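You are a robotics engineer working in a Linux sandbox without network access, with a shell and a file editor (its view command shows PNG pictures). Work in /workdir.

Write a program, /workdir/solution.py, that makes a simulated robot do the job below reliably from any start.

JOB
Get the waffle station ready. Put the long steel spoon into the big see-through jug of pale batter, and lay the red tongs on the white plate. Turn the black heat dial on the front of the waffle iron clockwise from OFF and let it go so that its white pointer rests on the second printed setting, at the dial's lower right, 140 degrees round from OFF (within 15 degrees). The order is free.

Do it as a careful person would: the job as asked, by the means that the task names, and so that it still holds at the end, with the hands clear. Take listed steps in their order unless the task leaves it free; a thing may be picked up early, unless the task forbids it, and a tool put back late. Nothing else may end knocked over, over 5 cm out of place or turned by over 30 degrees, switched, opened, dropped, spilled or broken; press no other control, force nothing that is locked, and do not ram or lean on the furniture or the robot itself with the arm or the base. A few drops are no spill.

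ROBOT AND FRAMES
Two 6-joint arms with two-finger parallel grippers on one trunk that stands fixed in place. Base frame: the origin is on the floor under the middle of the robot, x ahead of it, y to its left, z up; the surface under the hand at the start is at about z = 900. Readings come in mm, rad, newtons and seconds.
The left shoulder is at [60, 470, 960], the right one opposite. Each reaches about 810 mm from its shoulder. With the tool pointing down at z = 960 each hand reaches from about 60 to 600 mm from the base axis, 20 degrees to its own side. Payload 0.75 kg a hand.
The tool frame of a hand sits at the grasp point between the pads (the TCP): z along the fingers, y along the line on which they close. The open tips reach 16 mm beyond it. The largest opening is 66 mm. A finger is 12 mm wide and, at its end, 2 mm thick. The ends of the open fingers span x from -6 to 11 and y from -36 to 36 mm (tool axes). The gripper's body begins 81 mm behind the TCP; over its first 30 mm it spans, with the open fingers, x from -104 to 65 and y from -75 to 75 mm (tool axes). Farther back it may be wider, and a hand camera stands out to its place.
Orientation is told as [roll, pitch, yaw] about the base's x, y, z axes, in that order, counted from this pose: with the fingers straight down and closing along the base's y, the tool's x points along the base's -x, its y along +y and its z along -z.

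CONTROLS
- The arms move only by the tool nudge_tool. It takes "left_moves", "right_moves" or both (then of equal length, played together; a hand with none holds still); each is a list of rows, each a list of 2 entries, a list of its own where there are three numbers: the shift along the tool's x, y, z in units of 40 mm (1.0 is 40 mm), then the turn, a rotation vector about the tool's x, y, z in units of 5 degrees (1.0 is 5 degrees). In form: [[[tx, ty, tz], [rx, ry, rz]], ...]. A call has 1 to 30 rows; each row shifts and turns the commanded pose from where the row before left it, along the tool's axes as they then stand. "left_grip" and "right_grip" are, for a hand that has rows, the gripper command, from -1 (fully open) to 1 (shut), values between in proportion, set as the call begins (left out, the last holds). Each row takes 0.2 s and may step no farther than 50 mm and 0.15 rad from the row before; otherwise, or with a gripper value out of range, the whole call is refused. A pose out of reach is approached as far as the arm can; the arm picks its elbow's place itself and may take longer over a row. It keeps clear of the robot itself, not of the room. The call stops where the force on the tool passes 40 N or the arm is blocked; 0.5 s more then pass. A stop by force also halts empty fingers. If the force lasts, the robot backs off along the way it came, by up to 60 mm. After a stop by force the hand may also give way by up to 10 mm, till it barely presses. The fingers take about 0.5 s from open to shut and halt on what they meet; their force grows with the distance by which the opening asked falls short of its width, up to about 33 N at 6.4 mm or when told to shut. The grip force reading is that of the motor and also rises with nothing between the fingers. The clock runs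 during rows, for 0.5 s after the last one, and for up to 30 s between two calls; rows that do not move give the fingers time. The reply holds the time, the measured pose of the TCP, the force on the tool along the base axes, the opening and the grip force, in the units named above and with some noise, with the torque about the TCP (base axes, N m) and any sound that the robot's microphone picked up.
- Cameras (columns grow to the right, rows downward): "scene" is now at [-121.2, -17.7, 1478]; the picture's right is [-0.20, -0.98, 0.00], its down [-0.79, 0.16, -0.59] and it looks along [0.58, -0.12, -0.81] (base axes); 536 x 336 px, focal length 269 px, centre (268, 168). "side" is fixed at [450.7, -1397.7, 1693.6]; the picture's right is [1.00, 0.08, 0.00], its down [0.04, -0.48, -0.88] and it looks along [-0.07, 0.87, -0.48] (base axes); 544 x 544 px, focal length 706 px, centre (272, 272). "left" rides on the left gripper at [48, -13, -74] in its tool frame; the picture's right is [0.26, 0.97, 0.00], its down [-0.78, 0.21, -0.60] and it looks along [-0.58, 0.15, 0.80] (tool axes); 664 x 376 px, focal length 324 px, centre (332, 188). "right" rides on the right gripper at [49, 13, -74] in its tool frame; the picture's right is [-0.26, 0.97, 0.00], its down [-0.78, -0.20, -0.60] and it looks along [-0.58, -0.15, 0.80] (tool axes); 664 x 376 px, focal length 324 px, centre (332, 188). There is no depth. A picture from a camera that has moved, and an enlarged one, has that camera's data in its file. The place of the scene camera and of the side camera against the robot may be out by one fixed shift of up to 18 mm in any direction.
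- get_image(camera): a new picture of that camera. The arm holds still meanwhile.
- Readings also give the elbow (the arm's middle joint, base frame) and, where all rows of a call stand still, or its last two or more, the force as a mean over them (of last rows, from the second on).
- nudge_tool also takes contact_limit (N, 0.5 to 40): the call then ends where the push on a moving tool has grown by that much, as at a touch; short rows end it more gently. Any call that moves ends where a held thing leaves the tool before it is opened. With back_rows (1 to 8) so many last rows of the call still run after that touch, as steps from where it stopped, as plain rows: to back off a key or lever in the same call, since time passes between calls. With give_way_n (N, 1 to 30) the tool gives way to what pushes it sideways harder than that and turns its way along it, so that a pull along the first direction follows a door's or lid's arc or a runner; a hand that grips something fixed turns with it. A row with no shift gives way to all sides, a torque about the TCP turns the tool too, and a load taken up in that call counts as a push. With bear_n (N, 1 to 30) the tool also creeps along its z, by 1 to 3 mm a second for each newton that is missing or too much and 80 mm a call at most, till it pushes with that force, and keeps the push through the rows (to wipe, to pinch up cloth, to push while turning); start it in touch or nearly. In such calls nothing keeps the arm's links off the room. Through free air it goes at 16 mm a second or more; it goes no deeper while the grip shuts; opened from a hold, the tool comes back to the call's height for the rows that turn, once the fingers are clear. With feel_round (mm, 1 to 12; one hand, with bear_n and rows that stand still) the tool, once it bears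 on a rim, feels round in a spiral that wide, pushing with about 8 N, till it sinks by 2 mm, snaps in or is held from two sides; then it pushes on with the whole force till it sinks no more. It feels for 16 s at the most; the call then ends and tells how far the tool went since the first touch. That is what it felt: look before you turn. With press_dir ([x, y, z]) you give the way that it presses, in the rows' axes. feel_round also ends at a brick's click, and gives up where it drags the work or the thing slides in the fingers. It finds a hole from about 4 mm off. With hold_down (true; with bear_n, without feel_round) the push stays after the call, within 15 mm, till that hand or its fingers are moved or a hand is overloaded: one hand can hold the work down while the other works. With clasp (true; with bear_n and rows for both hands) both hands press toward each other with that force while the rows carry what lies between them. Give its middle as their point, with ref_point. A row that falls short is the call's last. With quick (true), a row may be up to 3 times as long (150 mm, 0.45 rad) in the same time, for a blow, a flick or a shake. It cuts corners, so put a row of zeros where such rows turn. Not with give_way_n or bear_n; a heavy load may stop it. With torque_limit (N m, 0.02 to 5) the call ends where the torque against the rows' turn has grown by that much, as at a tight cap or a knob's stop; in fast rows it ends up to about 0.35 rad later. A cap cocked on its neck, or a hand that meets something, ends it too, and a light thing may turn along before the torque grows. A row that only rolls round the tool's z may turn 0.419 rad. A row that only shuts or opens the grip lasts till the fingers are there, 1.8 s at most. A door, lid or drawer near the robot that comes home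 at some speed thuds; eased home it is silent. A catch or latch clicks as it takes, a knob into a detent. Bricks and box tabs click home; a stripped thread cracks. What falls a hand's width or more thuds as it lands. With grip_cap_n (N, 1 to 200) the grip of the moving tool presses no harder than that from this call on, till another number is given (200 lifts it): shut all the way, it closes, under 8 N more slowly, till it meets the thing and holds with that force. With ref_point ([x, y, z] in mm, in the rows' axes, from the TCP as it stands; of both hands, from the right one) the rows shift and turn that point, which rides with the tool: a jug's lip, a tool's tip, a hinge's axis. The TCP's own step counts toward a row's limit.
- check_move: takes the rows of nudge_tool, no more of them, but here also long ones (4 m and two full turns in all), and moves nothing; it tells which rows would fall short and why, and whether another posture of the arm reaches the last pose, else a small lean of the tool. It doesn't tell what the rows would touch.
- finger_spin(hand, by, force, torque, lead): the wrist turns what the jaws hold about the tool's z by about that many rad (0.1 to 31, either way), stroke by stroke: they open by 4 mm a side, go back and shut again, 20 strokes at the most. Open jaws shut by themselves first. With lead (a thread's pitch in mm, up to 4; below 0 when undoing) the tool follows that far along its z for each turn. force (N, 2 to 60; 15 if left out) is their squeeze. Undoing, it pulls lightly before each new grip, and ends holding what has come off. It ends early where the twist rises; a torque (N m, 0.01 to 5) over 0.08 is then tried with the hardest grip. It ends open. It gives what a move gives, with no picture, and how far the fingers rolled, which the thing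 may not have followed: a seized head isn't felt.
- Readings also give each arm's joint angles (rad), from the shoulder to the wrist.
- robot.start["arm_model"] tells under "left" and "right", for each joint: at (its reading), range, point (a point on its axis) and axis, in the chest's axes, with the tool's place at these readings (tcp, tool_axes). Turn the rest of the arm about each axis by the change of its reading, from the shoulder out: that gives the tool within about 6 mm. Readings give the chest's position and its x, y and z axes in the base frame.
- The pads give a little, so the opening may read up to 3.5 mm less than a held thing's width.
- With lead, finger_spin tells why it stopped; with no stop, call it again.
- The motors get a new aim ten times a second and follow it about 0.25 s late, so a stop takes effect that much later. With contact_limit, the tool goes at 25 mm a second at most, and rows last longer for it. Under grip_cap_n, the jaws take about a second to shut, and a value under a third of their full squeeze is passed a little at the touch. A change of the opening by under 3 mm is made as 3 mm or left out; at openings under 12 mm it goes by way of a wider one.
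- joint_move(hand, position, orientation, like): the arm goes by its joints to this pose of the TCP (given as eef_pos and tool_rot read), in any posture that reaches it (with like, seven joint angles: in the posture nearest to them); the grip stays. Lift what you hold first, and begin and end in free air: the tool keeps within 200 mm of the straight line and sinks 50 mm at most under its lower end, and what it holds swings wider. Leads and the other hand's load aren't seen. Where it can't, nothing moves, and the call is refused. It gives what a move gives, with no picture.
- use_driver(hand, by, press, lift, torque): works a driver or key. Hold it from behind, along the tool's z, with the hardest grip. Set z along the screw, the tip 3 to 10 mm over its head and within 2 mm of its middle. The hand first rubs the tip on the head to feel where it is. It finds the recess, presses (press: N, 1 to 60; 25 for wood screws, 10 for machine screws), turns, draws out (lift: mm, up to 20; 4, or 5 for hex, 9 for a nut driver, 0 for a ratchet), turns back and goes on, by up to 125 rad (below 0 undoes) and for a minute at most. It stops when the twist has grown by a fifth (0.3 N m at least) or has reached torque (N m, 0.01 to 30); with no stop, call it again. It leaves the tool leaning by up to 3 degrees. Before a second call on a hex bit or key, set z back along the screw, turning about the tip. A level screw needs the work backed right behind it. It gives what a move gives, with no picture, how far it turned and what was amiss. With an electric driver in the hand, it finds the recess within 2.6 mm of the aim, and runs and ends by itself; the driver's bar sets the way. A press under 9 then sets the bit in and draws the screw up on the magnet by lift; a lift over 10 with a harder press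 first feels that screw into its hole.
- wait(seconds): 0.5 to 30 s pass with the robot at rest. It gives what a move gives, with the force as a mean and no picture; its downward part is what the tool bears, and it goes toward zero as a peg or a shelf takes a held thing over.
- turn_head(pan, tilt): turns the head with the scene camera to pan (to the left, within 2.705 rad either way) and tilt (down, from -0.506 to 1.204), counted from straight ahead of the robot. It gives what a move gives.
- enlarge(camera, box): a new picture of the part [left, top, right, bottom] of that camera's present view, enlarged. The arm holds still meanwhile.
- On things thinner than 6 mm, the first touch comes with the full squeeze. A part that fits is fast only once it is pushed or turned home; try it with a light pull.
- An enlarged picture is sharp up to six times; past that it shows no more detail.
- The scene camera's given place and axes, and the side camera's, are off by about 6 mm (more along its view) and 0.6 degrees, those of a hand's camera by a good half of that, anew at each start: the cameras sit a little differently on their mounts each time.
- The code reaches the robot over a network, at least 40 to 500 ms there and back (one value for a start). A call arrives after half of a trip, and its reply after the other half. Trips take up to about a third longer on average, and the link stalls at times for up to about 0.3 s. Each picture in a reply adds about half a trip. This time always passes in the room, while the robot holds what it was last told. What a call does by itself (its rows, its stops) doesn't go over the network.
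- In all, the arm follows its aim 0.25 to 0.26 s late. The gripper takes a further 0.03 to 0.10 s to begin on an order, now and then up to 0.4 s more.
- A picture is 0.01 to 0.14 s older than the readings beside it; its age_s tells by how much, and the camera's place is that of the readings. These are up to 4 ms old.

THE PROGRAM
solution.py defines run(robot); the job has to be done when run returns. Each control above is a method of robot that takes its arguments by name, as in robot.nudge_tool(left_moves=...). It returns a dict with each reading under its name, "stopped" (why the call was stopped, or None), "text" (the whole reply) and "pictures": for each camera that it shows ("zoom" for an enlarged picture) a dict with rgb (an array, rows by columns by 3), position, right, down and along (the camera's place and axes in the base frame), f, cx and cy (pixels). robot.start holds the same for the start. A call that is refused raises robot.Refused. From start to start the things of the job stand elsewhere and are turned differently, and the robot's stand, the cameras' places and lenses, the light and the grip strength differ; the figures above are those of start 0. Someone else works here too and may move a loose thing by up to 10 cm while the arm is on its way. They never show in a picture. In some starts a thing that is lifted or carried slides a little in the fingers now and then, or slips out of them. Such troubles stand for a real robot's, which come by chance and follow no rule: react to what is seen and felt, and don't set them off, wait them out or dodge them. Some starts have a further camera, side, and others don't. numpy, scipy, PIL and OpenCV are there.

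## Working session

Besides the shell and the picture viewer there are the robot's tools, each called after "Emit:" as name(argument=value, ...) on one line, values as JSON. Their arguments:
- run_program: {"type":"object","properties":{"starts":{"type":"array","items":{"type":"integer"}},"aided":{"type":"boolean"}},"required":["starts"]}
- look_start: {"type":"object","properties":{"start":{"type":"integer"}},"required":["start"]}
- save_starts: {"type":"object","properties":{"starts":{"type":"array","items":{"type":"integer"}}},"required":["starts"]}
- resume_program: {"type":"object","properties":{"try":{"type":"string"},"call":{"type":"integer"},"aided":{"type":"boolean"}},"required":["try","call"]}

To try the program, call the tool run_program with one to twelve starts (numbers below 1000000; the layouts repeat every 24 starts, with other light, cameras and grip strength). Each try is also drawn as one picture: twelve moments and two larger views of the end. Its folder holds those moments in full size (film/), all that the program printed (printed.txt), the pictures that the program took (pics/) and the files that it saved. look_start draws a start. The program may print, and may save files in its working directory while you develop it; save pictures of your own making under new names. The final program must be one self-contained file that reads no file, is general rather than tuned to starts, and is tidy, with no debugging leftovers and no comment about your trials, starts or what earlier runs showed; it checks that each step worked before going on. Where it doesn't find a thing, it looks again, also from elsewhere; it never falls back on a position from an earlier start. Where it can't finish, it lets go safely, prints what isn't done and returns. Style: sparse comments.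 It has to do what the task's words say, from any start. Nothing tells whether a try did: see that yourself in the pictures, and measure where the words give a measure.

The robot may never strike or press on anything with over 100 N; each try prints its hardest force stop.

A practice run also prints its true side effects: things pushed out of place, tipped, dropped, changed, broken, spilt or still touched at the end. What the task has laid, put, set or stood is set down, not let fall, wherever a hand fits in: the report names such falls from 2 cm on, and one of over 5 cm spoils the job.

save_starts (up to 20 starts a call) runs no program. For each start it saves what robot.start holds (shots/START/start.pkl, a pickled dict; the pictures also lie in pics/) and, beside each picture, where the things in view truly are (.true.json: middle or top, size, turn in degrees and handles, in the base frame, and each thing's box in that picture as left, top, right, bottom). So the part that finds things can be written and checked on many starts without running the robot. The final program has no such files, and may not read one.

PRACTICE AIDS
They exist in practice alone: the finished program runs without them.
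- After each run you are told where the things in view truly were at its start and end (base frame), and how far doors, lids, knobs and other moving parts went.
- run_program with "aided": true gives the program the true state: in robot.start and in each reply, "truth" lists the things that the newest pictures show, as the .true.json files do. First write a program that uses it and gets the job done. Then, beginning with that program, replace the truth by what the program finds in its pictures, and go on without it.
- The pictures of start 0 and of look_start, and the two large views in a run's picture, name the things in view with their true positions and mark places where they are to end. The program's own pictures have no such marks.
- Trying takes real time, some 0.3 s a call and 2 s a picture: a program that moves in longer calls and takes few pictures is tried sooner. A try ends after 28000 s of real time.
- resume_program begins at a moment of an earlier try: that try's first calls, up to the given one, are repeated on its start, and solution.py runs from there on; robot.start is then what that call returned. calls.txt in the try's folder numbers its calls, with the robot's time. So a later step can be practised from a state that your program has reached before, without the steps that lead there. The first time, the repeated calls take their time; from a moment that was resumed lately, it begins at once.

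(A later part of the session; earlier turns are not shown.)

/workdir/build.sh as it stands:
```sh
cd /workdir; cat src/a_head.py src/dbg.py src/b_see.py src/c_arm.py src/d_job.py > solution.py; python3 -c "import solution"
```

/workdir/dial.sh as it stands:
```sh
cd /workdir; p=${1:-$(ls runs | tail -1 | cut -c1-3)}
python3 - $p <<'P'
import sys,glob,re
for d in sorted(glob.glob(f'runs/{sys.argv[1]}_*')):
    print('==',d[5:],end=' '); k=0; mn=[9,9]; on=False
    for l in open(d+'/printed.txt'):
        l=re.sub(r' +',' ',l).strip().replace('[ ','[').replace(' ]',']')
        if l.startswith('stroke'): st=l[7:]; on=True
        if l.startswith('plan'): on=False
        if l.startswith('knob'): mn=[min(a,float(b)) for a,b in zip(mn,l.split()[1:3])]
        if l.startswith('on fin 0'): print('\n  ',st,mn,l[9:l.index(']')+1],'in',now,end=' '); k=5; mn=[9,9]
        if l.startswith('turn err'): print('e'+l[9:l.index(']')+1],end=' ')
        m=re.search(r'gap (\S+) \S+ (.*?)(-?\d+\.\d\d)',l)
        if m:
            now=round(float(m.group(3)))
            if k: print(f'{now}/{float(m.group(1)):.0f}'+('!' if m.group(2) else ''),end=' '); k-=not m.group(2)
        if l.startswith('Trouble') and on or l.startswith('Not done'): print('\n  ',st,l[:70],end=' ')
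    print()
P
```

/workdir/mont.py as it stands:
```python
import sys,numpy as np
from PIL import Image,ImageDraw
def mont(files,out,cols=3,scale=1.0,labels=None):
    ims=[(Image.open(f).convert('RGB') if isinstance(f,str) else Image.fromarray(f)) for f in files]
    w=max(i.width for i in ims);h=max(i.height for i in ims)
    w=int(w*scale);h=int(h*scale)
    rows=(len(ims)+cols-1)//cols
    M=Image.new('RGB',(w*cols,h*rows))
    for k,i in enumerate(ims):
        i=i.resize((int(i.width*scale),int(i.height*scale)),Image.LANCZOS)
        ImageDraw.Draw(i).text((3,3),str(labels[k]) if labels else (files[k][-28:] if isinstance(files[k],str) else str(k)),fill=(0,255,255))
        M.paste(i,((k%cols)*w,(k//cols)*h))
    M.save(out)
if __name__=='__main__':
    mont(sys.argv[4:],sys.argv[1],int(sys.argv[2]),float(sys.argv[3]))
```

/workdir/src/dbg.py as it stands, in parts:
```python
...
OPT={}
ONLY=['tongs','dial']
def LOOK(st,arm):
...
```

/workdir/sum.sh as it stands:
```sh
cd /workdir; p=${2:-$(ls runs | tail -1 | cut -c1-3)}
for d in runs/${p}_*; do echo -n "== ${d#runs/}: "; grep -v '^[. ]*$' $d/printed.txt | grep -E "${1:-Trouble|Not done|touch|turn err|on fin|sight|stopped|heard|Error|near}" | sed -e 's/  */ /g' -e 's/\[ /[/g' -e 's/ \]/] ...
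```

Emit:
run_program(starts=[17,1,19,8], aided=true)

```text
start 17: the program ran to its end; ended at 174 s after 108 calls; force stops 0; side effects: none; picture: runs/027_start17/film.png
truly, at the start (base frame, mm): spoon middle [339.0, 196.0, 909.0], turned -4.0 degrees; batter jug middle [570.0, 252.0, 973.0], turned -129.0 degrees; tongs middle [342.0, 2.0, 915.0], turned -172.0 degrees; side plate middle [348.0, -241.0, 910.0], turned 11.0 degrees; waffle heat dial middle [532.0, -69.0, 964.0], turned to 0.0 degrees (shut 0.0, open 210.0); blender speed dial middle [650.0, 621.0, 1066.0], turned to 0.0 degrees (shut 0.0, open 120.0); pulse key middle [655.0, 691.0, 1059.0], slid to -0.0 (shut 0.0, open 2.0)
truly, at the end (base frame, mm): spoon middle [339.0, 196.0, 909.0], turned -4.0 degrees; batter jug middle [570.0, 252.0, 973.0], turned -129.0 degrees; tongs middle [329.0, -243.0, 932.0], turned 121.0 degrees; side plate middle [348.0, -241.0, 910.0], turned 12.0 degrees; waffle heat dial middle [532.0, -69.0, 964.0], turned to 138.4 degrees (shut 0.0, open 210.0); blender speed dial middle [650.0, 621.0, 1066.0], turned to 0.0 degrees (shut 0.0, open 120.0)
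truly, parts that move: waffle heat dial turns from 0 (shut) to 210 (open) degrees: 0 at the start, 0 to 138.4 on the way, 138.4 at the end; blender speed dial turns from 0 (shut) to 120 (open) degrees: 0 at the start, 0 to 0 on the way, 0 at the end; pulse key slides from 0 (shut) to 2 (open) mm: -0 at the start, -0 to -0 on the way, -0 at the end; top counter unit drawer slides from 0 (shut) to 475 (open) mm: 0 at the start, 0 to 0 on the way, 0 at the end; second counter unit drawer slides from 0 (shut) to 475 (open) mm: 0 at the start, 0 to 0 on the way, 0 at the end; waffle iron lid turns from 0 (shut) to 86 (open) degrees: -0 at the start, -0 to -0 on the way, -0 at the end
                                                                                                                                                                                                                                                                                                                                                                                                                                                                                                                                                                                                                                                                                                                                                                                                                                                                                                                                                                                                                                                                                                                                                                                                                                                                                                                                                                                                                                                                                                                                                                                                                                                                                                                                                                               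                                                                                                                                                                                                                                                                                                                                                                                                                                                                                                                                                                                                                                                                                                                                                                                                                   .

start 1: the program ran to its end; ended at 134 s after 84 calls; force stops 0; side effects: none; picture: runs/027_start1/film.png
truly, at the start (base frame, mm): spoon middle [390.0, 195.0, 909.0], turned 66.0 degrees; batter jug middle [592.0, 273.0, 973.0], turned 17.0 degrees; tongs middle [300.0, -151.0, 915.0], turned -123.0 degrees; side plate middle [361.0, -463.0, 910.0], turned -11.0 degrees; waffle heat dial middle [532.0, 31.0, 964.0], turned to 0.0 degrees (shut 0.0, open 210.0); blender speed dial middle [650.0, 721.0, 1066.0], turned to 0.0 degrees (shut 0.0, open 120.0)
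truly, at the end (base frame, mm): spoon middle [390.0, 195.0, 909.0], turned 66.0 degrees; batter jug middle [592.0, 273.0, 973.0], turned 17.0 degrees; tongs middle [359.0, -484.0, 932.0], turned -180.0 degrees; side plate middle [361.0, -463.0, 910.0], turned -11.0 degrees; waffle heat dial middle [532.0, 31.0, 964.0], turned to 139.6 degrees (shut 0.0, open 210.0)
truly, parts that move: waffle heat dial turns from 0 (shut) to 210 (open) degrees: 0 at the start, 0 to 140.5 on the way, 139.6 at the end; blender speed dial turns from 0 (shut) to 120 (open) degrees: 0 at the start, 0 to 0 on the way, 0 at the end; top counter unit drawer slides from 0 (shut) to 475 (open) mm: 0 at the start, 0 to 0 on the way, 0 at the end; second counter unit drawer slides from 0 (shut) to 475 (open) mm: 0 at the start, 0 to 0 on the way, 0 at the end; waffle iron lid turns from 0 (shut) to 86 (open) degrees: -0 at the start, -0 to -0 on the way, -0 at the end
                                                                                                                                                                                                                                                                                                                                                                                                                                                                                                                                                                                                                                                                                                                                                                                                                                                                                                                                                                                                                                                                                                                                                                                                                                                                                                                                                                                                                                                                                               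                                                                                                                                                                                                                                                                                                                                                                                                                                                                                                                                                                                                                                                                                                                                                                                                                                                                                                                                                                                                                                                                                                   .

start 19: the program ran to its end; ended at 206 s after 141 calls; force stops 0; side effects: none; picture: runs/027_start19/film.png
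truly, at the start (base frame, mm): spoon middle [337.0, 185.0, 909.0], turned 89.0 degrees; batter jug middle [577.0, 313.0, 973.0], turned 50.0 degrees; tongs middle [431.0, -113.0, 915.0], turned -82.0 degrees; side plate middle [313.0, -396.0, 910.0], turned 164.0 degrees; waffle heat dial middle [532.0, -69.0, 964.0], turned to 0.0 degrees (shut 0.0, open 210.0); blender speed dial middle [650.0, 621.0, 1066.0], turned to 0.0 degrees (shut 0.0, open 120.0); pulse key middle [655.0, 691.0, 1059.0], slid to -0.0 (shut 0.0, open 2.0)
truly, at the end (base frame, mm): spoon middle [337.0, 185.0, 909.0], turned 89.0 degrees; batter jug middle [577.0, 313.0, 973.0], turned 50.0 degrees; tongs middle [333.0, -401.0, 932.0], turned -106.0 degrees; side plate middle [313.0, -396.0, 910.0], turned 164.0 degrees; waffle heat dial middle [532.0, -69.0, 964.0], turned to 139.5 degrees (shut 0.0, open 210.0); blender speed dial middle [650.0, 621.0, 1066.0], turned to 0.0 degrees (shut 0.0, open 120.0)
truly, parts that move: waffle heat dial turns from 0 (shut) to 210 (open) degrees: 0 at the start, 0 to 139.5 on the way, 139.5 at the end; blender speed dial turns from 0 (shut) to 120 (open) degrees: 0 at the start, 0 to 0 on the way, 0 at the end; pulse key slides from 0 (shut) to 2 (open) mm: -0 at the start, -0 to -0 on the way, -0 at the end; top counter unit drawer slides from 0 (shut) to 475 (open) mm: 0 at the start, 0 to 0 on the way, 0 at the end; waffle iron lid turns from 0 (shut) to 86 (open) degrees: -0 at the start, -0 to -0 on the way, -0 at the end; second counter unit drawer slides from 0 (shut) to 475 (open) mm: 0 at the start, 0 to 0 on the way, 0 at the end
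                                                                                                                                                                                                                                                                                                                                                                                                                                                                                                                                                                                                                                                                                                                                                                                                                                                                                                                                                                                                                                                                                                                                                                                                                                                                                                                                                                                                                                                                                                                                                                                                                                                                                                                                                                                                                                                                                                                                                                                                                                                                                                                                                                                                                                                                                                                                                                                                                                                                                                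                                                                                                  .

start 8: the program ran to its end; ended at 109 s after 76 calls; force stops 0; side effects: none; picture: runs/027_start8/film.png
truly, at the start (base frame, mm): spoon middle [326.0, 217.0, 909.0], turned 89.0 degrees; batter jug middle [593.0, 244.0, 973.0], turned -175.0 degrees; tongs middle [363.0, -196.0, 915.0], turned -124.0 degrees; side plate middle [362.0, -484.0, 910.0], turned -22.0 degrees; waffle heat dial middle [582.0, -19.0, 964.0], turned to 0.0 degrees (shut 0.0, open 210.0)
truly, at the end (base frame, mm): spoon middle [326.0, 217.0, 909.0], turned 89.0 degrees; batter jug middle [593.0, 244.0, 973.0], turned -175.0 degrees; tongs middle [381.0, -493.0, 932.0], turned -134.0 degrees; side plate middle [362.0, -484.0, 910.0], turned -22.0 degrees; waffle heat dial middle [582.0, -19.0, 964.0], turned to 140.7 degrees (shut 0.0, open 210.0)
truly, parts that move: waffle heat dial turns from 0 (shut) to 210 (open) degrees: 0 at the start, 0 to 140.7 on the way, 140.7 at the end; top counter unit drawer slides from 0 (shut) to 475 (open) mm: 0 at the start, 0 to 0 on the way, 0 at the end; second counter unit drawer slides from 0 (shut) to 475 (open) mm: 0 at the start, 0 to 0 on the way, 0 at the end; waffle iron lid turns from 0 (shut) to 86 (open) degrees: -0 at the start, -0 to -0 on the way, -0 at the end; third counter unit drawer slides from 0 (shut) to 475 (open) mm: 0 at the start, 0 to 0 on the way, 0 at the end; blender speed dial turns from 0 (shut) to 120 (open) degrees: 0 at the start, 0 to 0 on the way, 0 at the end
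                                                                                                                                                                                                                                                                                                                                                                                                                                                                                                                                                                                                                                                                                                                                                                                                                                                                                                                                                                                                                                                                                                                                                                                                                                                                                                                                                                                                                                                                                                                                                                                                                                                                                                                                                                                                                                                                                                                                                                                                                                                                                                                                                                                                                                                                                                                                                                                                                                                                                                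                                                                                                  .
```

```bash
cd /workdir && bash dial.sh; bash sum.sh "Trouble|Not done" | cut -c1-600
```

```text
== 027_start1 
   0.54 left 0 29 [-0.4 140.] [0.38, 0.84] [-0.2 1. -1.3] in 0 0/8 140/11 e[-1.9 -2.4 -1.3] 140/9 140/22 140/22 
== 027_start17 
   0.43 right 0 24 [0. 49.] [0.17, 0.82] [0.4 0.3 -0.4] in 0 0/8 48/10 e[2.7 0.1 -0.8] 50/9 50/22 50/22 
   0.62 right 0 29 [229.5 320.] [0.37, 0.76] [1.3 -0.1 -1.7] in 50 51/11 132/11 e[0.9 1.9 4.6] 138/9 138/22 138/22 
== 027_start19 
   0.43 right 0 24 [-1.5 48.] [0.34, 0.84] [-0.3 -0.5 0.] in 0 0/8 48/11 e[1.6 0.1 -1.] 48/10 48/22 48/22 
   0.62 right 0 29 [228. 320.] [0.43, 0.8] [-1.1 -0. -1.4] in 48 48/12 131/12 e[0.7 3.2 5.9] 140/10 140/22 140/22 
== 027_start8 
   0.33 left -20 29 [-0.4 140.] [0.29, 0.8] [-1.1 -0.2 -1.8] in 0 1/11 140/9 e[-3.1 -3.1 -5.5] 141/8 141/22 141/22 
== 027_start1: Trouble: the tongs cannot be seen under the hand;
== 027_start17: Trouble: the tongs cannot be seen under the hand;
== 027_start19: Trouble: the tongs cannot be seen under the hand;
== 027_start8: 
```

```bash
cd /workdir && for s in 1 17 19; do grep -E 'spot tongs|sight tongs|near|Trouble' runs/027_start$s/printed.txt | head -8 | sed 's/  */ /g'| cut -c1-130; done; ls runs/027_start1/pics | grep right.png | tr '\n' ' ';  ls runs/027_start17/pics | grep right.png | tr '\n' ' '
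```

```text
 spot tongs [ 287.7 -126.3 900. ] 0.98 [ 300.4 -130.3 881.2][ -0. -0. -122.7]
 sight tongs 1.00 [ 298.2 -146.6 893.6][ -0. -0. -126.1] [ 10.8 -20.4 -6.4]
 near [ 313.2 -157.6 893.6][ -0. -0. -130.4] 0.48 0.52
Trouble: the tongs cannot be seen under the hand
 spot tongs [ 287.5 -126.2 900. ] 0.69 [ 332.1 -110. 923.6][ -0. -0. -122.1]
 spot tongs [361.7 -96.3 900. ] 0.96 [376.6 -99.3 881.4][ -0. -0. -122.4]
 sight tongs 1.00 [ 370.5 -112.9 891.7][ -0. -0. -125.4] [ 9.1 -16.7 -8.3]
 near [ 367.5 -109.9 891.7][ -0. -0. -125.1] 1.00 0.52
 spot tongs [327.8 22.5 900. ] 0.94 [333.7 22.8 892. ][ -0. -0. -172.]
 sight tongs 0.94 [336.3 22.9 888.6][ -0. -0. -171.7] [ 8.7 0.4 -11.4]
 near [324.3 26.9 888.6][ -0. -0. -176.7] 0.00 0.44
Trouble: the tongs cannot be seen under the hand
 spot tongs [327.6 22.5 900. ] 0.42 [362.5 -38.6 875.9][ 0. 0. 146.4]
 spot tongs [336.3 -76. 900. ] 0.96 [344.8 -77.4 888.9][ 0. 0. 158.4]
 sight tongs 0.94 [344. -74.7 890.9][ 0. 0. 158.8] [ 7.8 1.3 -9.1]
 near [349. -79.2 890.9][ 0. 0. 158.1] 1.00 0.56
 spot tongs [ 398.5 -101.3 900. ] 0.98 [ 418.3 -105.7 877.4][ 0. 0. -81.6]
 sight tongs 0.96 [ 425.5 -113.5 896. ][ 0. 0. -79.1] [ 27.1 -11.9 -4. ]
 near [ 437. -123.5 896. ][ 0. 0. -88.4] 0.19 0.75
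Trouble: the tongs cannot be seen under the hand
 spot tongs [ 398.4 -101.7 900. ] 0.75 [472.5 -38.6 878.2][ 0. 0. -79.4]
 spot tongs [448.4 -20.9 900. ] 0.98 [469.5 -22.1 878.2][ 0. 0. -80.]
 sight tongs 0.96 [471.7 -35.5 899.4][ 0. 0. -77.3] [ 23.3 -14.2 -0.6]
 near [469.7 -31. 899.4][ 0. 0. -77.9] 0.95 0.79
000_right.png 018_right.png 020_right.png 033_right.png 035_right.png 046_right.png 050_right.png 052_right.png 000_right.png 019_right.png 021_right.png 034_right.png 036_right.png 046_right.png 050_right.png 052_right.png 075_right.png 078_right.png 082_right.png 084_right.png 104_right.png 107_right.png 111_right.png 113_right.png 
```

```bash
cd /workdir && sed -i "s/ONLY=\['tongs','dial'\]/ONLY=['tongs','dial','spoon']/" src/dbg.py && bash build.sh
```

```text
(no output)
```

Emit:
run_program(starts=[26,27,28,30,33,35,36,39], aided=true)

```text
start 26: the program ran to its end; ended at 185 s after 140 calls; force stops 0; side effects: none; picture: runs/028_start26/film.png
truly, at the start (base frame, mm): spoon middle [500.0, 376.0, 909.0], turned 83.0 degrees; batter jug middle [630.0, 392.0, 973.0], turned -162.0 degrees; tongs middle [457.0, 38.0, 915.0], turned -69.0 degrees; side plate middle [369.0, -269.0, 910.0], turned 57.0 degrees; waffle heat dial middle [582.0, 81.0, 964.0], turned to 0.0 degrees (shut 0.0, open 210.0)
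truly, at the end (base frame, mm): spoon middle [506.0, 450.0, 909.0], turned 83.0 degrees; batter jug middle [630.0, 392.0, 973.0], turned -162.0 degrees; tongs middle [378.0, -283.0, 932.0], turned -102.0 degrees; side plate middle [369.0, -269.0, 910.0], turned 57.0 degrees; waffle heat dial middle [582.0, 81.0, 964.0], turned to 136.1 degrees (shut 0.0, open 210.0)
truly, parts that move: waffle heat dial turns from 0 (shut) to 210 (open) degrees: 0 at the start, 0 to 138.5 on the way, 136.1 at the end; top counter unit drawer slides from 0 (shut) to 475 (open) mm: 0 at the start, 0 to 0 on the way, 0 at the end; waffle iron lid turns from 0 (shut) to 86 (open) degrees: -0 at the start, -0 to -0 on the way, -0 at the end; second counter unit drawer slides from 0 (shut) to 475 (open) mm: 0 at the start, 0 to 0 on the way, 0 at the end; third counter unit drawer slides from 0 (shut) to 475 (open) mm: 0 at the start, 0 to 0 on the way, 0 at the end; blender speed dial turns from 0 (shut) to 120 (open) degrees: 0 at the start, 0 to 0 on the way, 0 at the end
                                                                                                                                                                                                                                                                                                                                                                                                                                                                                                                                                                                                                                                                                                                                                                                                                                                                                                                                                                                                                                                                                                                                                                                                                                                                                                                                                                            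                                                                                                                                                                                                                                                                                                                                                                                                                                                                                                                                                                                                                                                                                                                                                                                                                                                                                                                                                                                                                                                                                                                                                                                                                      .

start 27: the program ran to its end; ended at 272 s after 159 calls; force stops 0; side effects: none; picture: runs/028_start27/film.png
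truly, at the start (base frame, mm): spoon middle [346.0, 366.0, 909.0], turned 101.0 degrees; batter jug middle [550.0, 303.0, 973.0], turned 93.0 degrees; tongs middle [380.0, -11.0, 915.0], turned -63.0 degrees; side plate middle [337.0, -298.0, 910.0], turned 87.0 degrees; waffle heat dial middle [532.0, 31.0, 964.0], turned to 0.0 degrees (shut 0.0, open 210.0); blender speed dial middle [650.0, 721.0, 1066.0], turned to 0.0 degrees (shut 0.0, open 120.0)
truly, at the end (base frame, mm): spoon middle [573.0, 280.0, 992.0], turned 159.0 degrees; batter jug middle [551.0, 303.0, 973.0], turned 93.0 degrees; tongs middle [344.0, -295.0, 932.0], turned -95.0 degrees; side plate middle [337.0, -298.0, 910.0], turned 87.0 degrees; waffle heat dial middle [532.0, 31.0, 964.0], turned to 138.4 degrees (shut 0.0, open 210.0)
truly, parts that move: waffle heat dial turns from 0 (shut) to 210 (open) degrees: 0 at the start, 0 to 139.8 on the way, 138.4 at the end; blender speed dial turns from 0 (shut) to 120 (open) degrees: 0 at the start, 0 to 0 on the way, 0 at the end; top counter unit drawer slides from 0 (shut) to 475 (open) mm: 0 at the start, 0 to 0 on the way, 0 at the end; waffle iron lid turns from 0 (shut) to 86 (open) degrees: -0 at the start, -0 to -0 on the way, -0 at the end; second counter unit drawer slides from 0 (shut) to 475 (open) mm: 0 at the start, 0 to 0 on the way, 0 at the end; right counter cupboard door turns from 0 (shut) to 108 (open) degrees: 0 at the start, 0 to 0 on the way, 0 at the end
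                                                                                                                                                                                                                                                                                                                                                                                                                                                                                                                                                                                                                                                                                                                                                                                                                                                                                                                                                                                                                                                                                                                                                                                                                                                                                                                                                                                                                                                                                                                                                                                                                                                                                                                                                                                                                                                                                                                                                                                                                                                                                                                                                                                                                                                                                                                                                                                                                                                                                                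                                                                                                  .

start 28: the program ran to its end; ended at 255 s after 131 calls; force stops 0; side effects: plate was pushed out of place; picture: runs/028_start28/film.png
truly, at the start (base frame, mm): spoon middle [292.0, 230.0, 909.0], turned -26.0 degrees; batter jug middle [533.0, 183.0, 973.0], turned 178.0 degrees; tongs middle [355.0, -84.0, 915.0], turned -43.0 degrees; side plate middle [385.0, -463.0, 910.0], turned 122.0 degrees; waffle heat dial middle [532.0, -19.0, 964.0], turned to 0.0 degrees (shut 0.0, open 210.0); blender speed dial middle [650.0, 671.0, 1066.0], turned to 0.0 degrees (shut 0.0, open 120.0)
truly, at the end (base frame, mm): spoon middle [583.0, 170.0, 996.0], turned 154.0 degrees; batter jug middle [535.0, 185.0, 973.0], turned 178.0 degrees; tongs middle [376.0, -624.0, 932.0], turned -137.0 degrees; side plate middle [362.0, -613.0, 910.0], turned 130.0 degrees; waffle heat dial middle [532.0, -19.0, 964.0], turned to 139.5 degrees (shut 0.0, open 210.0); blender speed dial middle [650.0, 671.0, 1066.0], turned to 0.0 degrees (shut 0.0, open 120.0)
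truly, parts that move: waffle heat dial turns from 0 (shut) to 210 (open) degrees: 0 at the start, 0 to 139.5 on the way, 139.5 at the end; blender speed dial turns from 0 (shut) to 120 (open) degrees: 0 at the start, 0 to 0 on the way, 0 at the end; top counter unit drawer slides from 0 (shut) to 475 (open) mm: 0 at the start, 0 to 0 on the way, 0 at the end; waffle iron lid turns from 0 (shut) to 86 (open) degrees: -0 at the start, -0 to -0 on the way, -0 at the end; second counter unit drawer slides from 0 (shut) to 475 (open) mm: 0 at the start, 0 to 0 on the way, 0 at the end; right counter cupboard door turns from 0 (shut) to 108 (open) degrees: 0 at the start, 0 to 0 on the way, 0 at the end
                                                                                                                                                                                                                                                                                                                                                                                                                                                                                                                                                                                                                                                                                                                                                                                                                                                                                                                                                                                                                                                                                                                                                                                                                                                                                                                                                                                                                                                                                                                                                                                                                                                                                                                                                           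                                                                                                                                                                                                                                                                                                                                                                                                                                                                                                                                                                                                                                                                                                                                                                                                                                       .

start 30: the program ran to its end; ended at 311 s after 182 calls; force stops 0; side effects: none; picture: runs/028_start30/film.png
truly, at the start (base frame, mm): spoon middle [353.0, 300.0, 909.0], turned 173.0 degrees; batter jug middle [581.0, 199.0, 973.0], turned -157.0 degrees; tongs middle [318.0, -43.0, 912.0], turned -21.0 degrees; side plate middle [363.0, -298.0, 910.0], turned -24.0 degrees; waffle heat dial middle [532.0, -19.0, 964.0], turned to 0.0 degrees (shut 0.0, open 210.0); blender speed dial middle [650.0, 671.0, 1066.0], turned to 0.0 degrees (shut 0.0, open 120.0)
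truly, at the end (base frame, mm): spoon middle [614.0, 187.0, 992.0], turned 140.0 degrees; batter jug middle [582.0, 197.0, 973.0], turned -157.0 degrees; tongs middle [370.0, -312.0, 932.0], turned -104.0 degrees; side plate middle [357.0, -304.0, 910.0], turned -23.0 degrees; waffle heat dial middle [532.0, -19.0, 964.0], turned to 137.8 degrees (shut 0.0, open 210.0); blender speed dial middle [650.0, 671.0, 1066.0], turned to 0.0 degrees (shut 0.0, open 120.0)
truly, parts that move: waffle heat dial turns from 0 (shut) to 210 (open) degrees: 0 at the start, 0 to 140.4 on the way, 137.8 at the end; blender speed dial turns from 0 (shut) to 120 (open) degrees: 0 at the start, 0 to 0 on the way, 0 at the end; top counter unit drawer slides from 0 (shut) to 475 (open) mm: 0 at the start, 0 to 0 on the way, 0 at the end; waffle iron lid turns from 0 (shut) to 86 (open) degrees: -0 at the start, -0 to -0 on the way, -0 at the end; second counter unit drawer slides from 0 (shut) to 475 (open) mm: 0 at the start, 0 to 0 on the way, 0 at the end; pulse key slides from 0 (shut) to 2 (open) mm: -0 at the start, -0 to -0 on the way, -0 at the end; right counter cupboard door turns from 0 (shut) to 108 (open) degrees: 0 at the start, 0 to 0 on the way, 0 at the end
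                                                                                                                                                                                                                                                                                                                                                                                                                                                                                                                                                                                                                                                                                                                                                                                                                                                                                                                                                                                                                                                                                                                                                                                                                                                                                                                                                                                                                                                                                                                                                                                                                                                                                                                                                                                                                                                                                                                                                                                                                                                                                                                                                                                                                                                                                                                                                                                                                                                                                                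                                                                                                  .

start 33: the program ran to its end; ended at 209 s after 137 calls; force stops 0; side effects: none; picture: runs/028_start33/film.png
truly, at the start (base frame, mm): spoon middle [296.0, 382.0, 909.0], turned 71.0 degrees; batter jug middle [526.0, 519.0, 973.0], turned 95.0 degrees; tongs middle [362.0, 78.0, 915.0], turned 114.0 degrees; side plate middle [326.0, -302.0, 910.0], turned 61.0 degrees; waffle heat dial middle [532.0, 81.0, 964.0], turned to 0.0 degrees (shut 0.0, open 210.0)
truly, at the end (base frame, mm): spoon middle [545.0, 500.0, 990.0], turned -171.0 degrees; batter jug middle [527.0, 519.0, 973.0], turned 95.0 degrees; tongs middle [319.0, -283.0, 933.0], turned 59.0 degrees; side plate middle [326.0, -302.0, 910.0], turned 61.0 degrees; waffle heat dial middle [532.0, 81.0, 964.0], turned to 136.2 degrees (shut 0.0, open 210.0)
truly, parts that move: waffle heat dial turns from 0 (shut) to 210 (open) degrees: 0 at the start, 0 to 140.5 on the way, 136.2 at the end; top counter unit drawer slides from 0 (shut) to 475 (open) mm: 0 at the start, 0 to 0 on the way, 0 at the end; waffle iron lid turns from 0 (shut) to 86 (open) degrees: -0 at the start, -0 to -0 on the way, -0 at the end; second counter unit drawer slides from 0 (shut) to 475 (open) mm: 0 at the start, 0 to 0 on the way, 0 at the end; third counter unit drawer slides from 0 (shut) to 475 (open) mm: 0 at the start, 0 to 0 on the way, 0 at the end; blender speed dial turns from 0 (shut) to 120 (open) degrees: 0 at the start, 0 to 0 on the way, 0 at the end; frothing disc turns from 0 (shut) to 360 (open) degrees: 0 at the start, 0 to 0 on the way, 0 at the end; blender hood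 turns from 0 (shut) to 98 (open) degrees: -0 at the start, -0 to -0 on the way, -0 at the end
                                                                                                                                                                                                                                                                                                                                                                                                                                                                                                                                                                                                                                                                                                                                                                                                                                                                                                                                                                                                                                                                                                                                                                                                                                                                                                                                                                                                                                                                                                                                                                                                                                                                                                                                                                                                                                                                                                                                                                                                                                                                                                                                                                                                                                                                                                                                                                                                 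                                                                                                                                                                                                 .

start 35: the program ran to its end; ended at 260 s after 144 calls; force stops 1, the hardest at 40 N; side effects: none; picture: runs/028_start35/film.png
truly, at the start (base frame, mm): spoon middle [309.0, 410.0, 909.0], turned -44.0 degrees; batter jug middle [495.0, 332.0, 973.0], turned 162.0 degrees; tongs middle [317.0, 155.0, 915.0], turned 76.0 degrees; side plate middle [386.0, -200.0, 910.0], turned 30.0 degrees; waffle heat dial middle [532.0, 81.0, 964.0], turned to 0.0 degrees (shut 0.0, open 210.0)
truly, at the end (base frame, mm): spoon middle [534.0, 318.0, 993.0], turned 162.0 degrees; batter jug middle [495.0, 332.0, 973.0], turned 161.0 degrees; tongs middle [378.0, -189.0, 932.0], turned 42.0 degrees; side plate middle [386.0, -200.0, 910.0], turned 30.0 degrees; waffle heat dial middle [532.0, 81.0, 964.0], turned to 139.6 degrees (shut 0.0, open 210.0)
truly, parts that move: waffle heat dial turns from 0 (shut) to 210 (open) degrees: 0 at the start, 0 to 139.7 on the way, 139.6 at the end; top counter unit drawer slides from 0 (shut) to 475 (open) mm: 0 at the start, 0 to 0 on the way, 0 at the end; second counter unit drawer slides from 0 (shut) to 475 (open) mm: 0 at the start, 0 to 0 on the way, 0 at the end; waffle iron lid turns from 0 (shut) to 86 (open) degrees: -0 at the start, -0 to -0 on the way, -0 at the end; right counter cupboard door turns from 0 (shut) to 108 (open) degrees: 0 at the start, 0 to 0 on the way, 0 at the end
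                                                                                                                                                                                                                                                                                                                                                                                                                                                                                                                                                                                                                                                                                                                                                                                                                                                                                                                                                                                                                                                                                                                                                                                                                                                                                                                                                                                                                                                                                                                                                                                                                                                                                                                                                                                                                                                                                                                                                                                                                                                                                                                                                                                                                                                                                                                                                                                                                                                                                                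                                                                                                  .

start 36: the program ran to its end; ended at 238 s after 142 calls; force stops 0; side effects: none; picture: runs/028_start36/film.png
truly, at the start (base frame, mm): spoon middle [313.0, 218.0, 909.0], turned -168.0 degrees; batter jug middle [575.0, 326.0, 973.0], turned 65.0 degrees; tongs middle [324.0, -4.0, 915.0], turned 42.0 degrees; side plate middle [352.0, -381.0, 910.0], turned 130.0 degrees; waffle heat dial middle [532.0, -19.0, 964.0], turned to 0.0 degrees (shut 0.0, open 210.0); blender speed dial middle [650.0, 671.0, 1066.0], turned to 0.0 degrees (shut 0.0, open 120.0)
truly, at the end (base frame, mm): spoon middle [584.0, 304.0, 990.0], turned 159.0 degrees; batter jug middle [575.0, 326.0, 973.0], turned 65.0 degrees; tongs middle [354.0, -380.0, 932.0], turned -2.0 degrees; side plate middle [352.0, -381.0, 910.0], turned 130.0 degrees; waffle heat dial middle [532.0, -19.0, 964.0], turned to 140.8 degrees (shut 0.0, open 210.0); blender speed dial middle [650.0, 671.0, 1066.0], turned to 0.0 degrees (shut 0.0, open 120.0)
truly, parts that move: waffle heat dial turns from 0 (shut) to 210 (open) degrees: 0 at the start, 0 to 140.8 on the way, 140.8 at the end; blender speed dial turns from 0 (shut) to 120 (open) degrees: 0 at the start, 0 to 0 on the way, 0 at the end; top counter unit drawer slides from 0 (shut) to 475 (open) mm: 0 at the start, 0 to 0 on the way, 0 at the end; second counter unit drawer slides from 0 (shut) to 475 (open) mm: 0 at the start, 0 to 0 on the way, 0 at the end; waffle iron lid turns from 0 (shut) to 86 (open) degrees: -0 at the start, -0 to -0 on the way, -0 at the end; right counter cupboard door turns from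 0 (shut) to 108 (open) degrees: 0 at the start, 0 to 0 on the way, 0 at the end; frothing disc turns from 0 (shut) to 360 (open) degrees: 0 at the start, 0 to 0 on the way, 0 at the end; blender hood turns from 0 (shut) to 98 (open) degrees: -0 at the start, -0 to -0 on the way, -0 at the end
                                                                                                                                                                                                                                                                                                                                                                                                                                                                                                                                                                                                                                                                                                                                                                                                                                                                                                                                                                                                                                                                                                                                                                                                                                                                                                                                                                                                                                                                                                                                                                                                                                                                                                                                                                                                                                                                                                                                                                                                                                                                                                                                                                                         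                                                                                                                                                                                                                                                                                                                                                                                                         .

start 39: the program ran to its end; ended at 301 s after 163 calls; force stops 0; side effects: none; picture: runs/028_start39/film.png
truly, at the start (base frame, mm): spoon middle [398.0, 242.0, 909.0], turned 167.0 degrees; batter jug middle [501.0, 421.0, 973.0], turned 101.0 degrees; tongs middle [368.0, 35.0, 915.0], turned 38.0 degrees; side plate middle [338.0, -261.0, 910.0], turned -1.0 degrees; waffle heat dial middle [532.0, 31.0, 964.0], turned to 0.0 degrees (shut 0.0, open 210.0); blender speed dial middle [650.0, 721.0, 1066.0], turned to 0.0 degrees (shut 0.0, open 120.0)
truly, at the end (base frame, mm): spoon middle [531.0, 398.0, 993.0], turned 172.0 degrees; batter jug middle [502.0, 421.0, 973.0], turned 101.0 degrees; tongs middle [339.0, -294.0, 931.0], turned -121.0 degrees; side plate middle [338.0, -261.0, 910.0], turned -1.0 degrees; waffle heat dial middle [532.0, 31.0, 964.0], turned to 136.7 degrees (shut 0.0, open 210.0)
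truly, parts that move: waffle heat dial turns from 0 (shut) to 210 (open) degrees: 0 at the start, 0 to 139.8 on the way, 136.7 at the end; blender speed dial turns from 0 (shut) to 120 (open) degrees: 0 at the start, 0 to 0 on the way, 0 at the end; top counter unit drawer slides from 0 (shut) to 475 (open) mm: 0 at the start, 0 to 0 on the way, 0 at the end; second counter unit drawer slides from 0 (shut) to 475 (open) mm: 0 at the start, 0 to 0 on the way, 0 at the end; waffle iron lid turns from 0 (shut) to 86 (open) degrees: -0 at the start, -0 to -0 on the way, -0 at the end; blender hood turns from 0 (shut) to 98 (open) degrees: -0 at the start, -0 to -0 on the way, -0 at the end; frothing disc turns from 0 (shut) to 360 (open) degrees: 0 at the start, 0 to 0 on the way, 0 at the end
                                                                                                                                                                                                                                                                                                                                                                                                                                                                                                                                                                                                                                                                                                                                                                                                                                                                                                                                                                                                                                                                                                                                                                                                                                                                                                                                                                                                                                                                                                                                                                                                                                                             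                                                                                                                                                                                                                                                                                                                                                                                                                                                                                                                                                                                                                                                                                                                                                                                                                                                                                                                                     .
```

```bash
cd /workdir && bash dial.sh; bash sum.sh "Trouble|Not done|touch|plan|stopped|heard|Error" | cut -c1-1200
```

```text
== 028_start26 
   0.54 left 0 29 [-1.5 140.] [0.44, 0.82] [1.3 0.1 -0.6] in 0 0/8 138/12 e[-0.4 -0.2 0.7] 136/10 136/22 136/22 
   0.54 left 0 29 [-1.5 140.] Not done: spoon in the jug 
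== 028_start27 
   0.54 left 0 29 [-0.8 140.] [0.39, 0.81] [0.8 2.4 -0.5] in 0 0/8 140/11 e[-1.8 -1.9 -0.4] 138/10 138/22 138/22 
== 028_start28 
   0.46 left -10 29 [0. 140.] [0.33, 0.84] [0.7 -0.2 -0.9] in 0 0/10 139/10 e[-2.2 -2.5 -1.4] 139/9 140/22 140/22 
== 028_start30 
   0.50 left -5 29 [-1.1 140.] [0.42, 0.82] [1.6 1.8 -0.4] in 0 0/8 140/10 e[-2.4 -1.5 0.] 138/10 138/22 138/22 
== 028_start33 
   0.54 left 0 29 [0.8 140.] [0.4, 0.83] [0.6 1.7 -1.] in 0 2/8 140/11 e[-2. -1.5 -1.9] 136/10 136/22 136/22 
== 028_start35 
   0.54 left 0 29 [-0.8 140.] [0.4, 0.84] [-0.6 1.2 -1.8] in 0 0/8 140/11 e[-2.9 -2.4 -0.8] 140/10 140/22 140/22 
== 028_start36 
   0.48 left -5 29 [-0.4 140.] [0.4, 0.83] [0.9 -1. -0.7] in 0 0/9 140/10 e[-2. -1.4 -2.5] 141/10 141/22 141/22 
== 028_start39 
   0.54 left 0 29 [0.8 140.] [0.36, 0.84] [0.8 0.7 -0.1] in 0 1/8 140/11 e[-2.1 -1.5 -0.6] 137/9 137/22 137/22 
== 028_start26:  plan tongs right 7 -0.29 -0.29; plan tongs left 4 0.80 0.90; T2.1; T-1.5; plan tongs right 4 0.83 0.90; T0.4; T1.7; plan spoon left 1 0.66 0.71;Trouble: the spoon cannot be seen under the hand; plan spoon left 1 -0.29 -0.29; plan spoon left 2 -0.17 -0.17;Trouble: no hand gets at the spoon; plan spoon left 1 -0.29 -0.29; plan spoon left 2 -0.17 -0.17;Trouble: no hand gets at the spoon; plan spoon left 1 -0.29 -0.29; plan spoon left 2 -0.17 -0.17;Trouble: no hand gets at the spoon; plan spoon left 1 -0.29 -0.29; plan spoon left 2 -0.17 -0.17;Trouble: no hand gets at the spoon; plan spoon left 1 -0.29 -0.29; plan spoon left 2 -0.17 -0.17;Trouble: no hand gets at the spoon;Not done: spoon in the jug;
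== 028_start27:  plan tongs right 3 0.69 0.69; T-4.6; T-1.8; plan spoon left 1 0.56 0.56; T3.6; #85 t143.1 l 11 {} [359.7 335.3 955.9] F [3. -2. 1.] gap 0.00 26.30 stopped in row 8 (left hand): the held thing left the tool; the comman 138.40;Trouble: the spoon slipped out of the fingers; plan spoon left 1 0.26 0.26; plan spoon left 2 0.83 1.00; T-0.8; T-1.3; plan spoon left 1 0.81 0.87; T3.5; T-5.3;
== 028_start28:  plan tongs right 1 0.95 1.00;Trouble: the tongs cannot be seen under the hand; plan tongs right 0 0.96 1.00; T-3.9; T-6.3; plan spoon left 1 0.79 0.79; T3.7; T-5.4;
== 028_start30:  plan tongs right 1 0.96 1.00; T-1.1; T-13.1; plan tongs right 4 0.82 0.82; T-3.4; T-1.7; plan spoon left 1 -0.17 -0.17; plan spoon left 3 0.77 1.00; T0.3; T0.1; plan spoon left 1 0.70 0.99; T0.5; T-0.8;
== 028_start33:  plan tongs right 8 -0.35 -0.35; plan tongs left 3 0.88 0.90; T-6.2; T-8.2; plan tongs right 4 0.83 0.90; T-0.3; T1.6; plan spoon left 1 0.92 0.99; T6.5; T-4.6;
== 028_start35:  plan tongs right 8 0.73 0.79; T-4.3; T-0.1; plan spoon left 1 0.36 0.36; plan spoon left 3 0.90 1.00; T-0.8; T0.1; plan spoon left 1 0.56 0.56; T3.; #119 t219.1 l 6 {'cap_n': 22.0, '_grip': 1.0} [276.7 381.1 916.7] F [-1. -4. -0.] gap 14.10 0.00 stopped in row 1 (left hand): the force on the tool passed its limit a 1; T-0.8;
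== 028_start36:  plan tongs right 0 0.94 1.00; T-5.3; T0.; plan spoon left 1 -0.17 -0.17; plan spoon left 2 0.94 1.00; T-1.5; T-0.2; plan spoon left 1 0.93 0.99; T2.2; T-1.1;
== 028_start39:  plan tongs right 4 0.81 0.90; T-4.5; T3.9; plan spoon left 1 -0.19 -0.19; plan spoon left 4 0.83 0.83;Trouble: the spoon cannot be seen under the hand; plan spoon left 1 -2.31 -2.31; plan spoon left 3 0.87 1.00; T0.9; T-0.2; plan spoon left 1 0.93 0.99; T-3.; T0.4;
```

```bash
cd /workdir && grep -v '^[. ]*$' runs/028_start28/printed.txt | awk '/plan tongs/{c++} c>=2' | grep -v -e 'reach err' | sed -e 's/  */ /g' -e 's/\[ /[/g' -e 's/ \]/]/g' | cut -c1-140 | head -52
```

```text
 plan tongs right 0 0.96 1.00 [368.7 -456.4 914.][-0. -0. -90.]
 travel right 84.00 [[284.0, -272.0, 1030.0], [312.0, -81.0, 1030.0]]
 #25 t43.5 r 17 {} [314.9 -80.4 1030.5] F [-9. -14. -6.] gap 66.00 0.00 0.00
 sight tongs 0.94 [387.6 -149.5 898.4][0. 0. -47.1] [16.2 -4.9 -1.6]
 #27 t47.4 r 9 {} [377.3 -138.7 965.7] F [2. 1. 4.] gap 66.00 0.00 0.00
 near [384.1 -147.5 898.4][0. 0. -47.4] 0.94 0.73
 #29 t49.6 r 2 {} [373.7 -134.6 950.] F [2. 0. 7.] gap 66.00 0.00 0.00
 #30 t51.4 r 4 {'ear_n': 5.0} [373.1 -134.9 938.] F [1. 1. 6.] gap 66.00 0.00 0.00
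 #31 t53.2 r 4 {'ear_n': 5.0} [372.6 -134.5 925.8] F [2. 1. 6.] gap 66.00 0.10 0.00
 #32 t55.1 r 4 {'ear_n': 5.0} [373.1 -134.4 916.1] F [3. 3. 10.] gap 65.60 0.00 0.00
 #33 t56.9 r 4 {'ear_n': 5.0} [373.1 -134.4 916.1] F [1. 1. 9.] gap 65.60 0.00 0.00
 touch [0.7 0. -3.9]
 #34 t59.7 r 6 {'cap_n': 200.0, '_grip': 1.0} [373.6 -134.1 915.8] F [-6. -6. 3.] gap 11.40 33.80 0.00
 #35 t63.1 r 12 {} [373.2 -132.6 990.7] F [2. 1. -9.] gap 11.40 32.80 0.00
 look tongs [369.5 -141.1 970.7] [384.0, -147.0, 990.0] [269.0, 45.0, 30.0]
 travel right 41.79 [[380.0, -277.0, 1044.0], [384.0, -373.0, 1044.0]]
 #36 t67.5 r 12 {} [385.9 -373.7 1043.6] F [15. 6. 4.] gap 11.00 33.00 0.00
 stays plate [368.7 -456.4 900.] 0.93 [375.6 -566.7 893.2][0. 0. 0.]
 travel right 98.94 [[367.0, -379.0, 1044.0], [380.0, -486.0, 1044.0], [429.0, -489.0, 1044.0]]
 #38 t71.5 r 11 {} [427.4 -491.2 1044.7] F [-13. 0. -8.] gap 11.00 32.90 0.00
 stays plate [369.8 -560. 900.] 0.97 [370.1 -567.3 898.1][0. 0. 0.]
 sight plate 0.74 [387. -573.5 897.5][0. 0. 0.] [18.5 -8. -2.5]
 #41 t76.3 r 12 {} [397.8 -549.9 956.4] F [2. 1. 6.] gap 11.00 33.10 0.00
 look tongs [370. -558. 936.3] [388.0, -562.0, 954.0] [269.0, 45.0, 30.0]
 stays plate [368.5 -565.5 900.] 0.79 [347.8 -609.4 895.7][0. 0. 0.]
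 travel right 16.85 [[425.0, -550.0, 1044.0]]
 #43 t79.9 r 5 {} [425.7 -551.4 1043.7] F [-14. 2. -8.] gap 11.00 33.30 0.00
 stays plate [344.4 -604.8 900.] 1.00 [346.8 -607.1 897.5][0. 0. 0.]
 sight plate 0.84 [362.7 -614.7 895.7][0. 0. 0.] [17.9 -10.2 -4.3]
 #46 t84.8 r 12 {} [375.5 -601.5 958.3] F [14. -6. 0.] gap 11.00 32.50 0.00
 look tongs [343.1 -605.1 938.4] [363.0, -611.0, 957.0] [269.0, 45.0, 30.0]
 stays plate [344.8 -604.5 900.] 0.75 [347.2 -606.1 897.5][0. 0. 0.]
 #48 t88.2 r 4 {'ear_n': 5.0} [375.6 -602.6 953.7] F [9. -4. 3.] gap 11.20 33.10 0.00
 #49 t90.0 r 4 {'ear_n': 5.0} [375.4 -602.3 948.6] F [5. -0. 5.] gap 11.40 32.30 0.00
 #50 t91.7 r 4 {'ear_n': 5.0} [375.7 -602.6 942.6] F [1. -0. 6.] gap 11.40 33.10 0.00
 #51 t93.5 r 4 {'ear_n': 5.0} [376. -602.8 933.8] F [1. 0. 6.] gap 10.60 33.40 0.00
 #52 t95.3 r 4 {'ear_n': 5.0} [375.9 -602.6 929.3] F [2. 0. 8.] gap 10.00 30.80 0.00
 #53 t97.2 r 4 {'ear_n': 5.0} [375.9 -602.7 927.7] F [2. 0. 13.] gap 10.00 30.70 0.00
 #54 t98.9 r 4 {'ear_n': 5.0} [376. -602.8 927.7] F [-0. 1. 10.] gap 10.00 31.10 0.00
 touch [-0.6 -1.6 -6.3]
 #55 t102.1 r 2 {'_grip': 0.13} [376.3 -602.9 927.6] F [2. -2. 3.] gap 27.80 3.10 0.00
 #56 t104.0 r 2 {'_grip': -0.43} [376.3 -603. 927.5] F [3. -2. 2.] gap 47.80 0.10 0.00
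 #57 t105.7 r 2 {'_grip': -1.0} [376.3 -603. 927.5] F [2. -1. 0.] gap 65.80 0.10 0.00
 #58 t108.9 r 11 {} [377.5 -604.8 1001.9] F [1. -1. -7.] gap 65.80 0.00 0.00
 travel right 40.47 [[240.0, -560.0, 1170.0]]
 #59 t114.0 r 20 {} [240.8 -560.2 1172.1] F [3. 1. -7.] gap 65.80 0.10 0.00
 spot dial [524.8 -15.8 964.] 1.00 [530.7 -16. 959.1][0.4 -0.1 -0.1]
pointer 0.00 [0.7 0.1] 1.13
 spot plate [345.3 -603.4 900.] 0.89 [349.1 -608.6 895.7][0. 0. 0.]
 spot jug [536.9 184.1 900.] 0.87 [533.4 183.2 902.6][0. 0. 0.]
 shaft 0.17
 spot tongs [344.4 -604.8 914.] 0.98 [364.5 -626.7 896.5][-0. -0. -135.]
```

View /workdir/runs/028_start28/film.png

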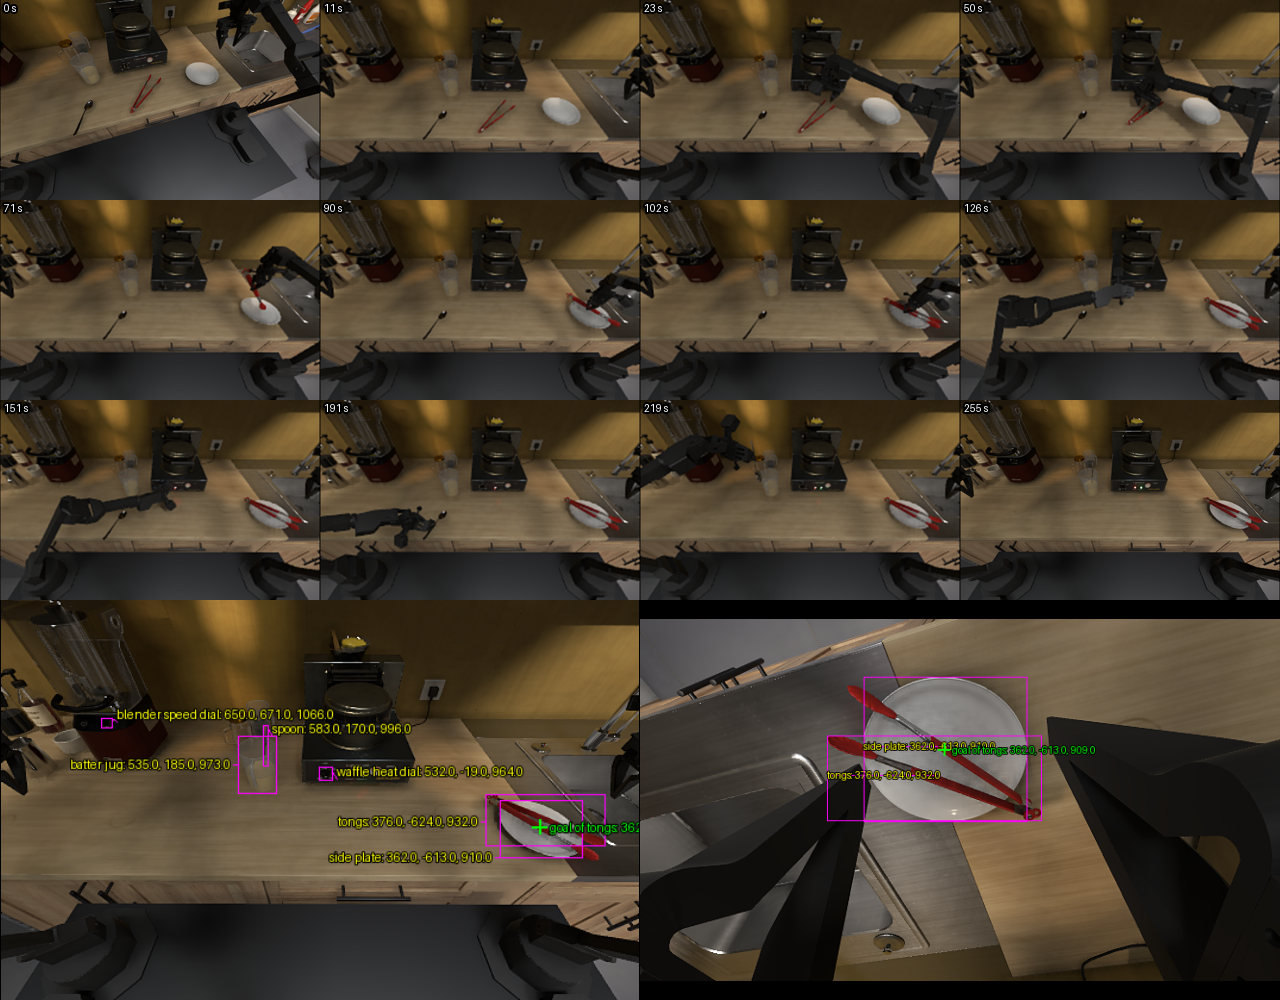

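```bash
cd /workdir && ls runs/028_start28/pics | grep png | sed -n 25,50p | tr '\n' ' '; ls runs/028_start28/film; sed -n 34,42p runs/028_start28/calls.txt | cut -c1-150
```

```text
045_right.png 047_zoom.png 050_zoom.png 051_right.png 053_right.png 055_zoom.png 057_zoom.png 058_right.png 061_right.png 062_zoom.png 079_zoom.png 080_zoom.png 082_zoom.png 083_zoom.png 084_zoom.png 087_left.png 090_left.png 094_left.png 096_left.png 110_zoom.png 111_zoom.png 112_zoom.png 113_zoom.png 114_zoom.png 118_left.png 119_zoom.png 00_0s.png
01_11s.png
02_23s.png
03_50s.png
04_71s.png
05_90s.png
06_102s.png
07_126s.png
08_151s.png
09_191s.png
10_219s.png
11_255s.png
34 59.7 s nudge_tool
35 63.1 s nudge_tool
36 63.7 s get_image
37 67.5 s nudge_tool
38 67.9 s enlarge
39 71.5 s nudge_tool
40 71.9 s enlarge
41 72.7 s get_image
42 76.3 s nudge_tool
```

```bash
cd /workdir && P=runs/028_start28/pics; python3 mont.py v/m.png 3 0.75 $P/045_right.png $P/047_zoom.png $P/050_zoom.png $P/051_right.png $P/053_right.png $P/055_zoom.png $P/057_zoom.png $P/058_right.png $P/061_right.png
```

```text
(no output)
```

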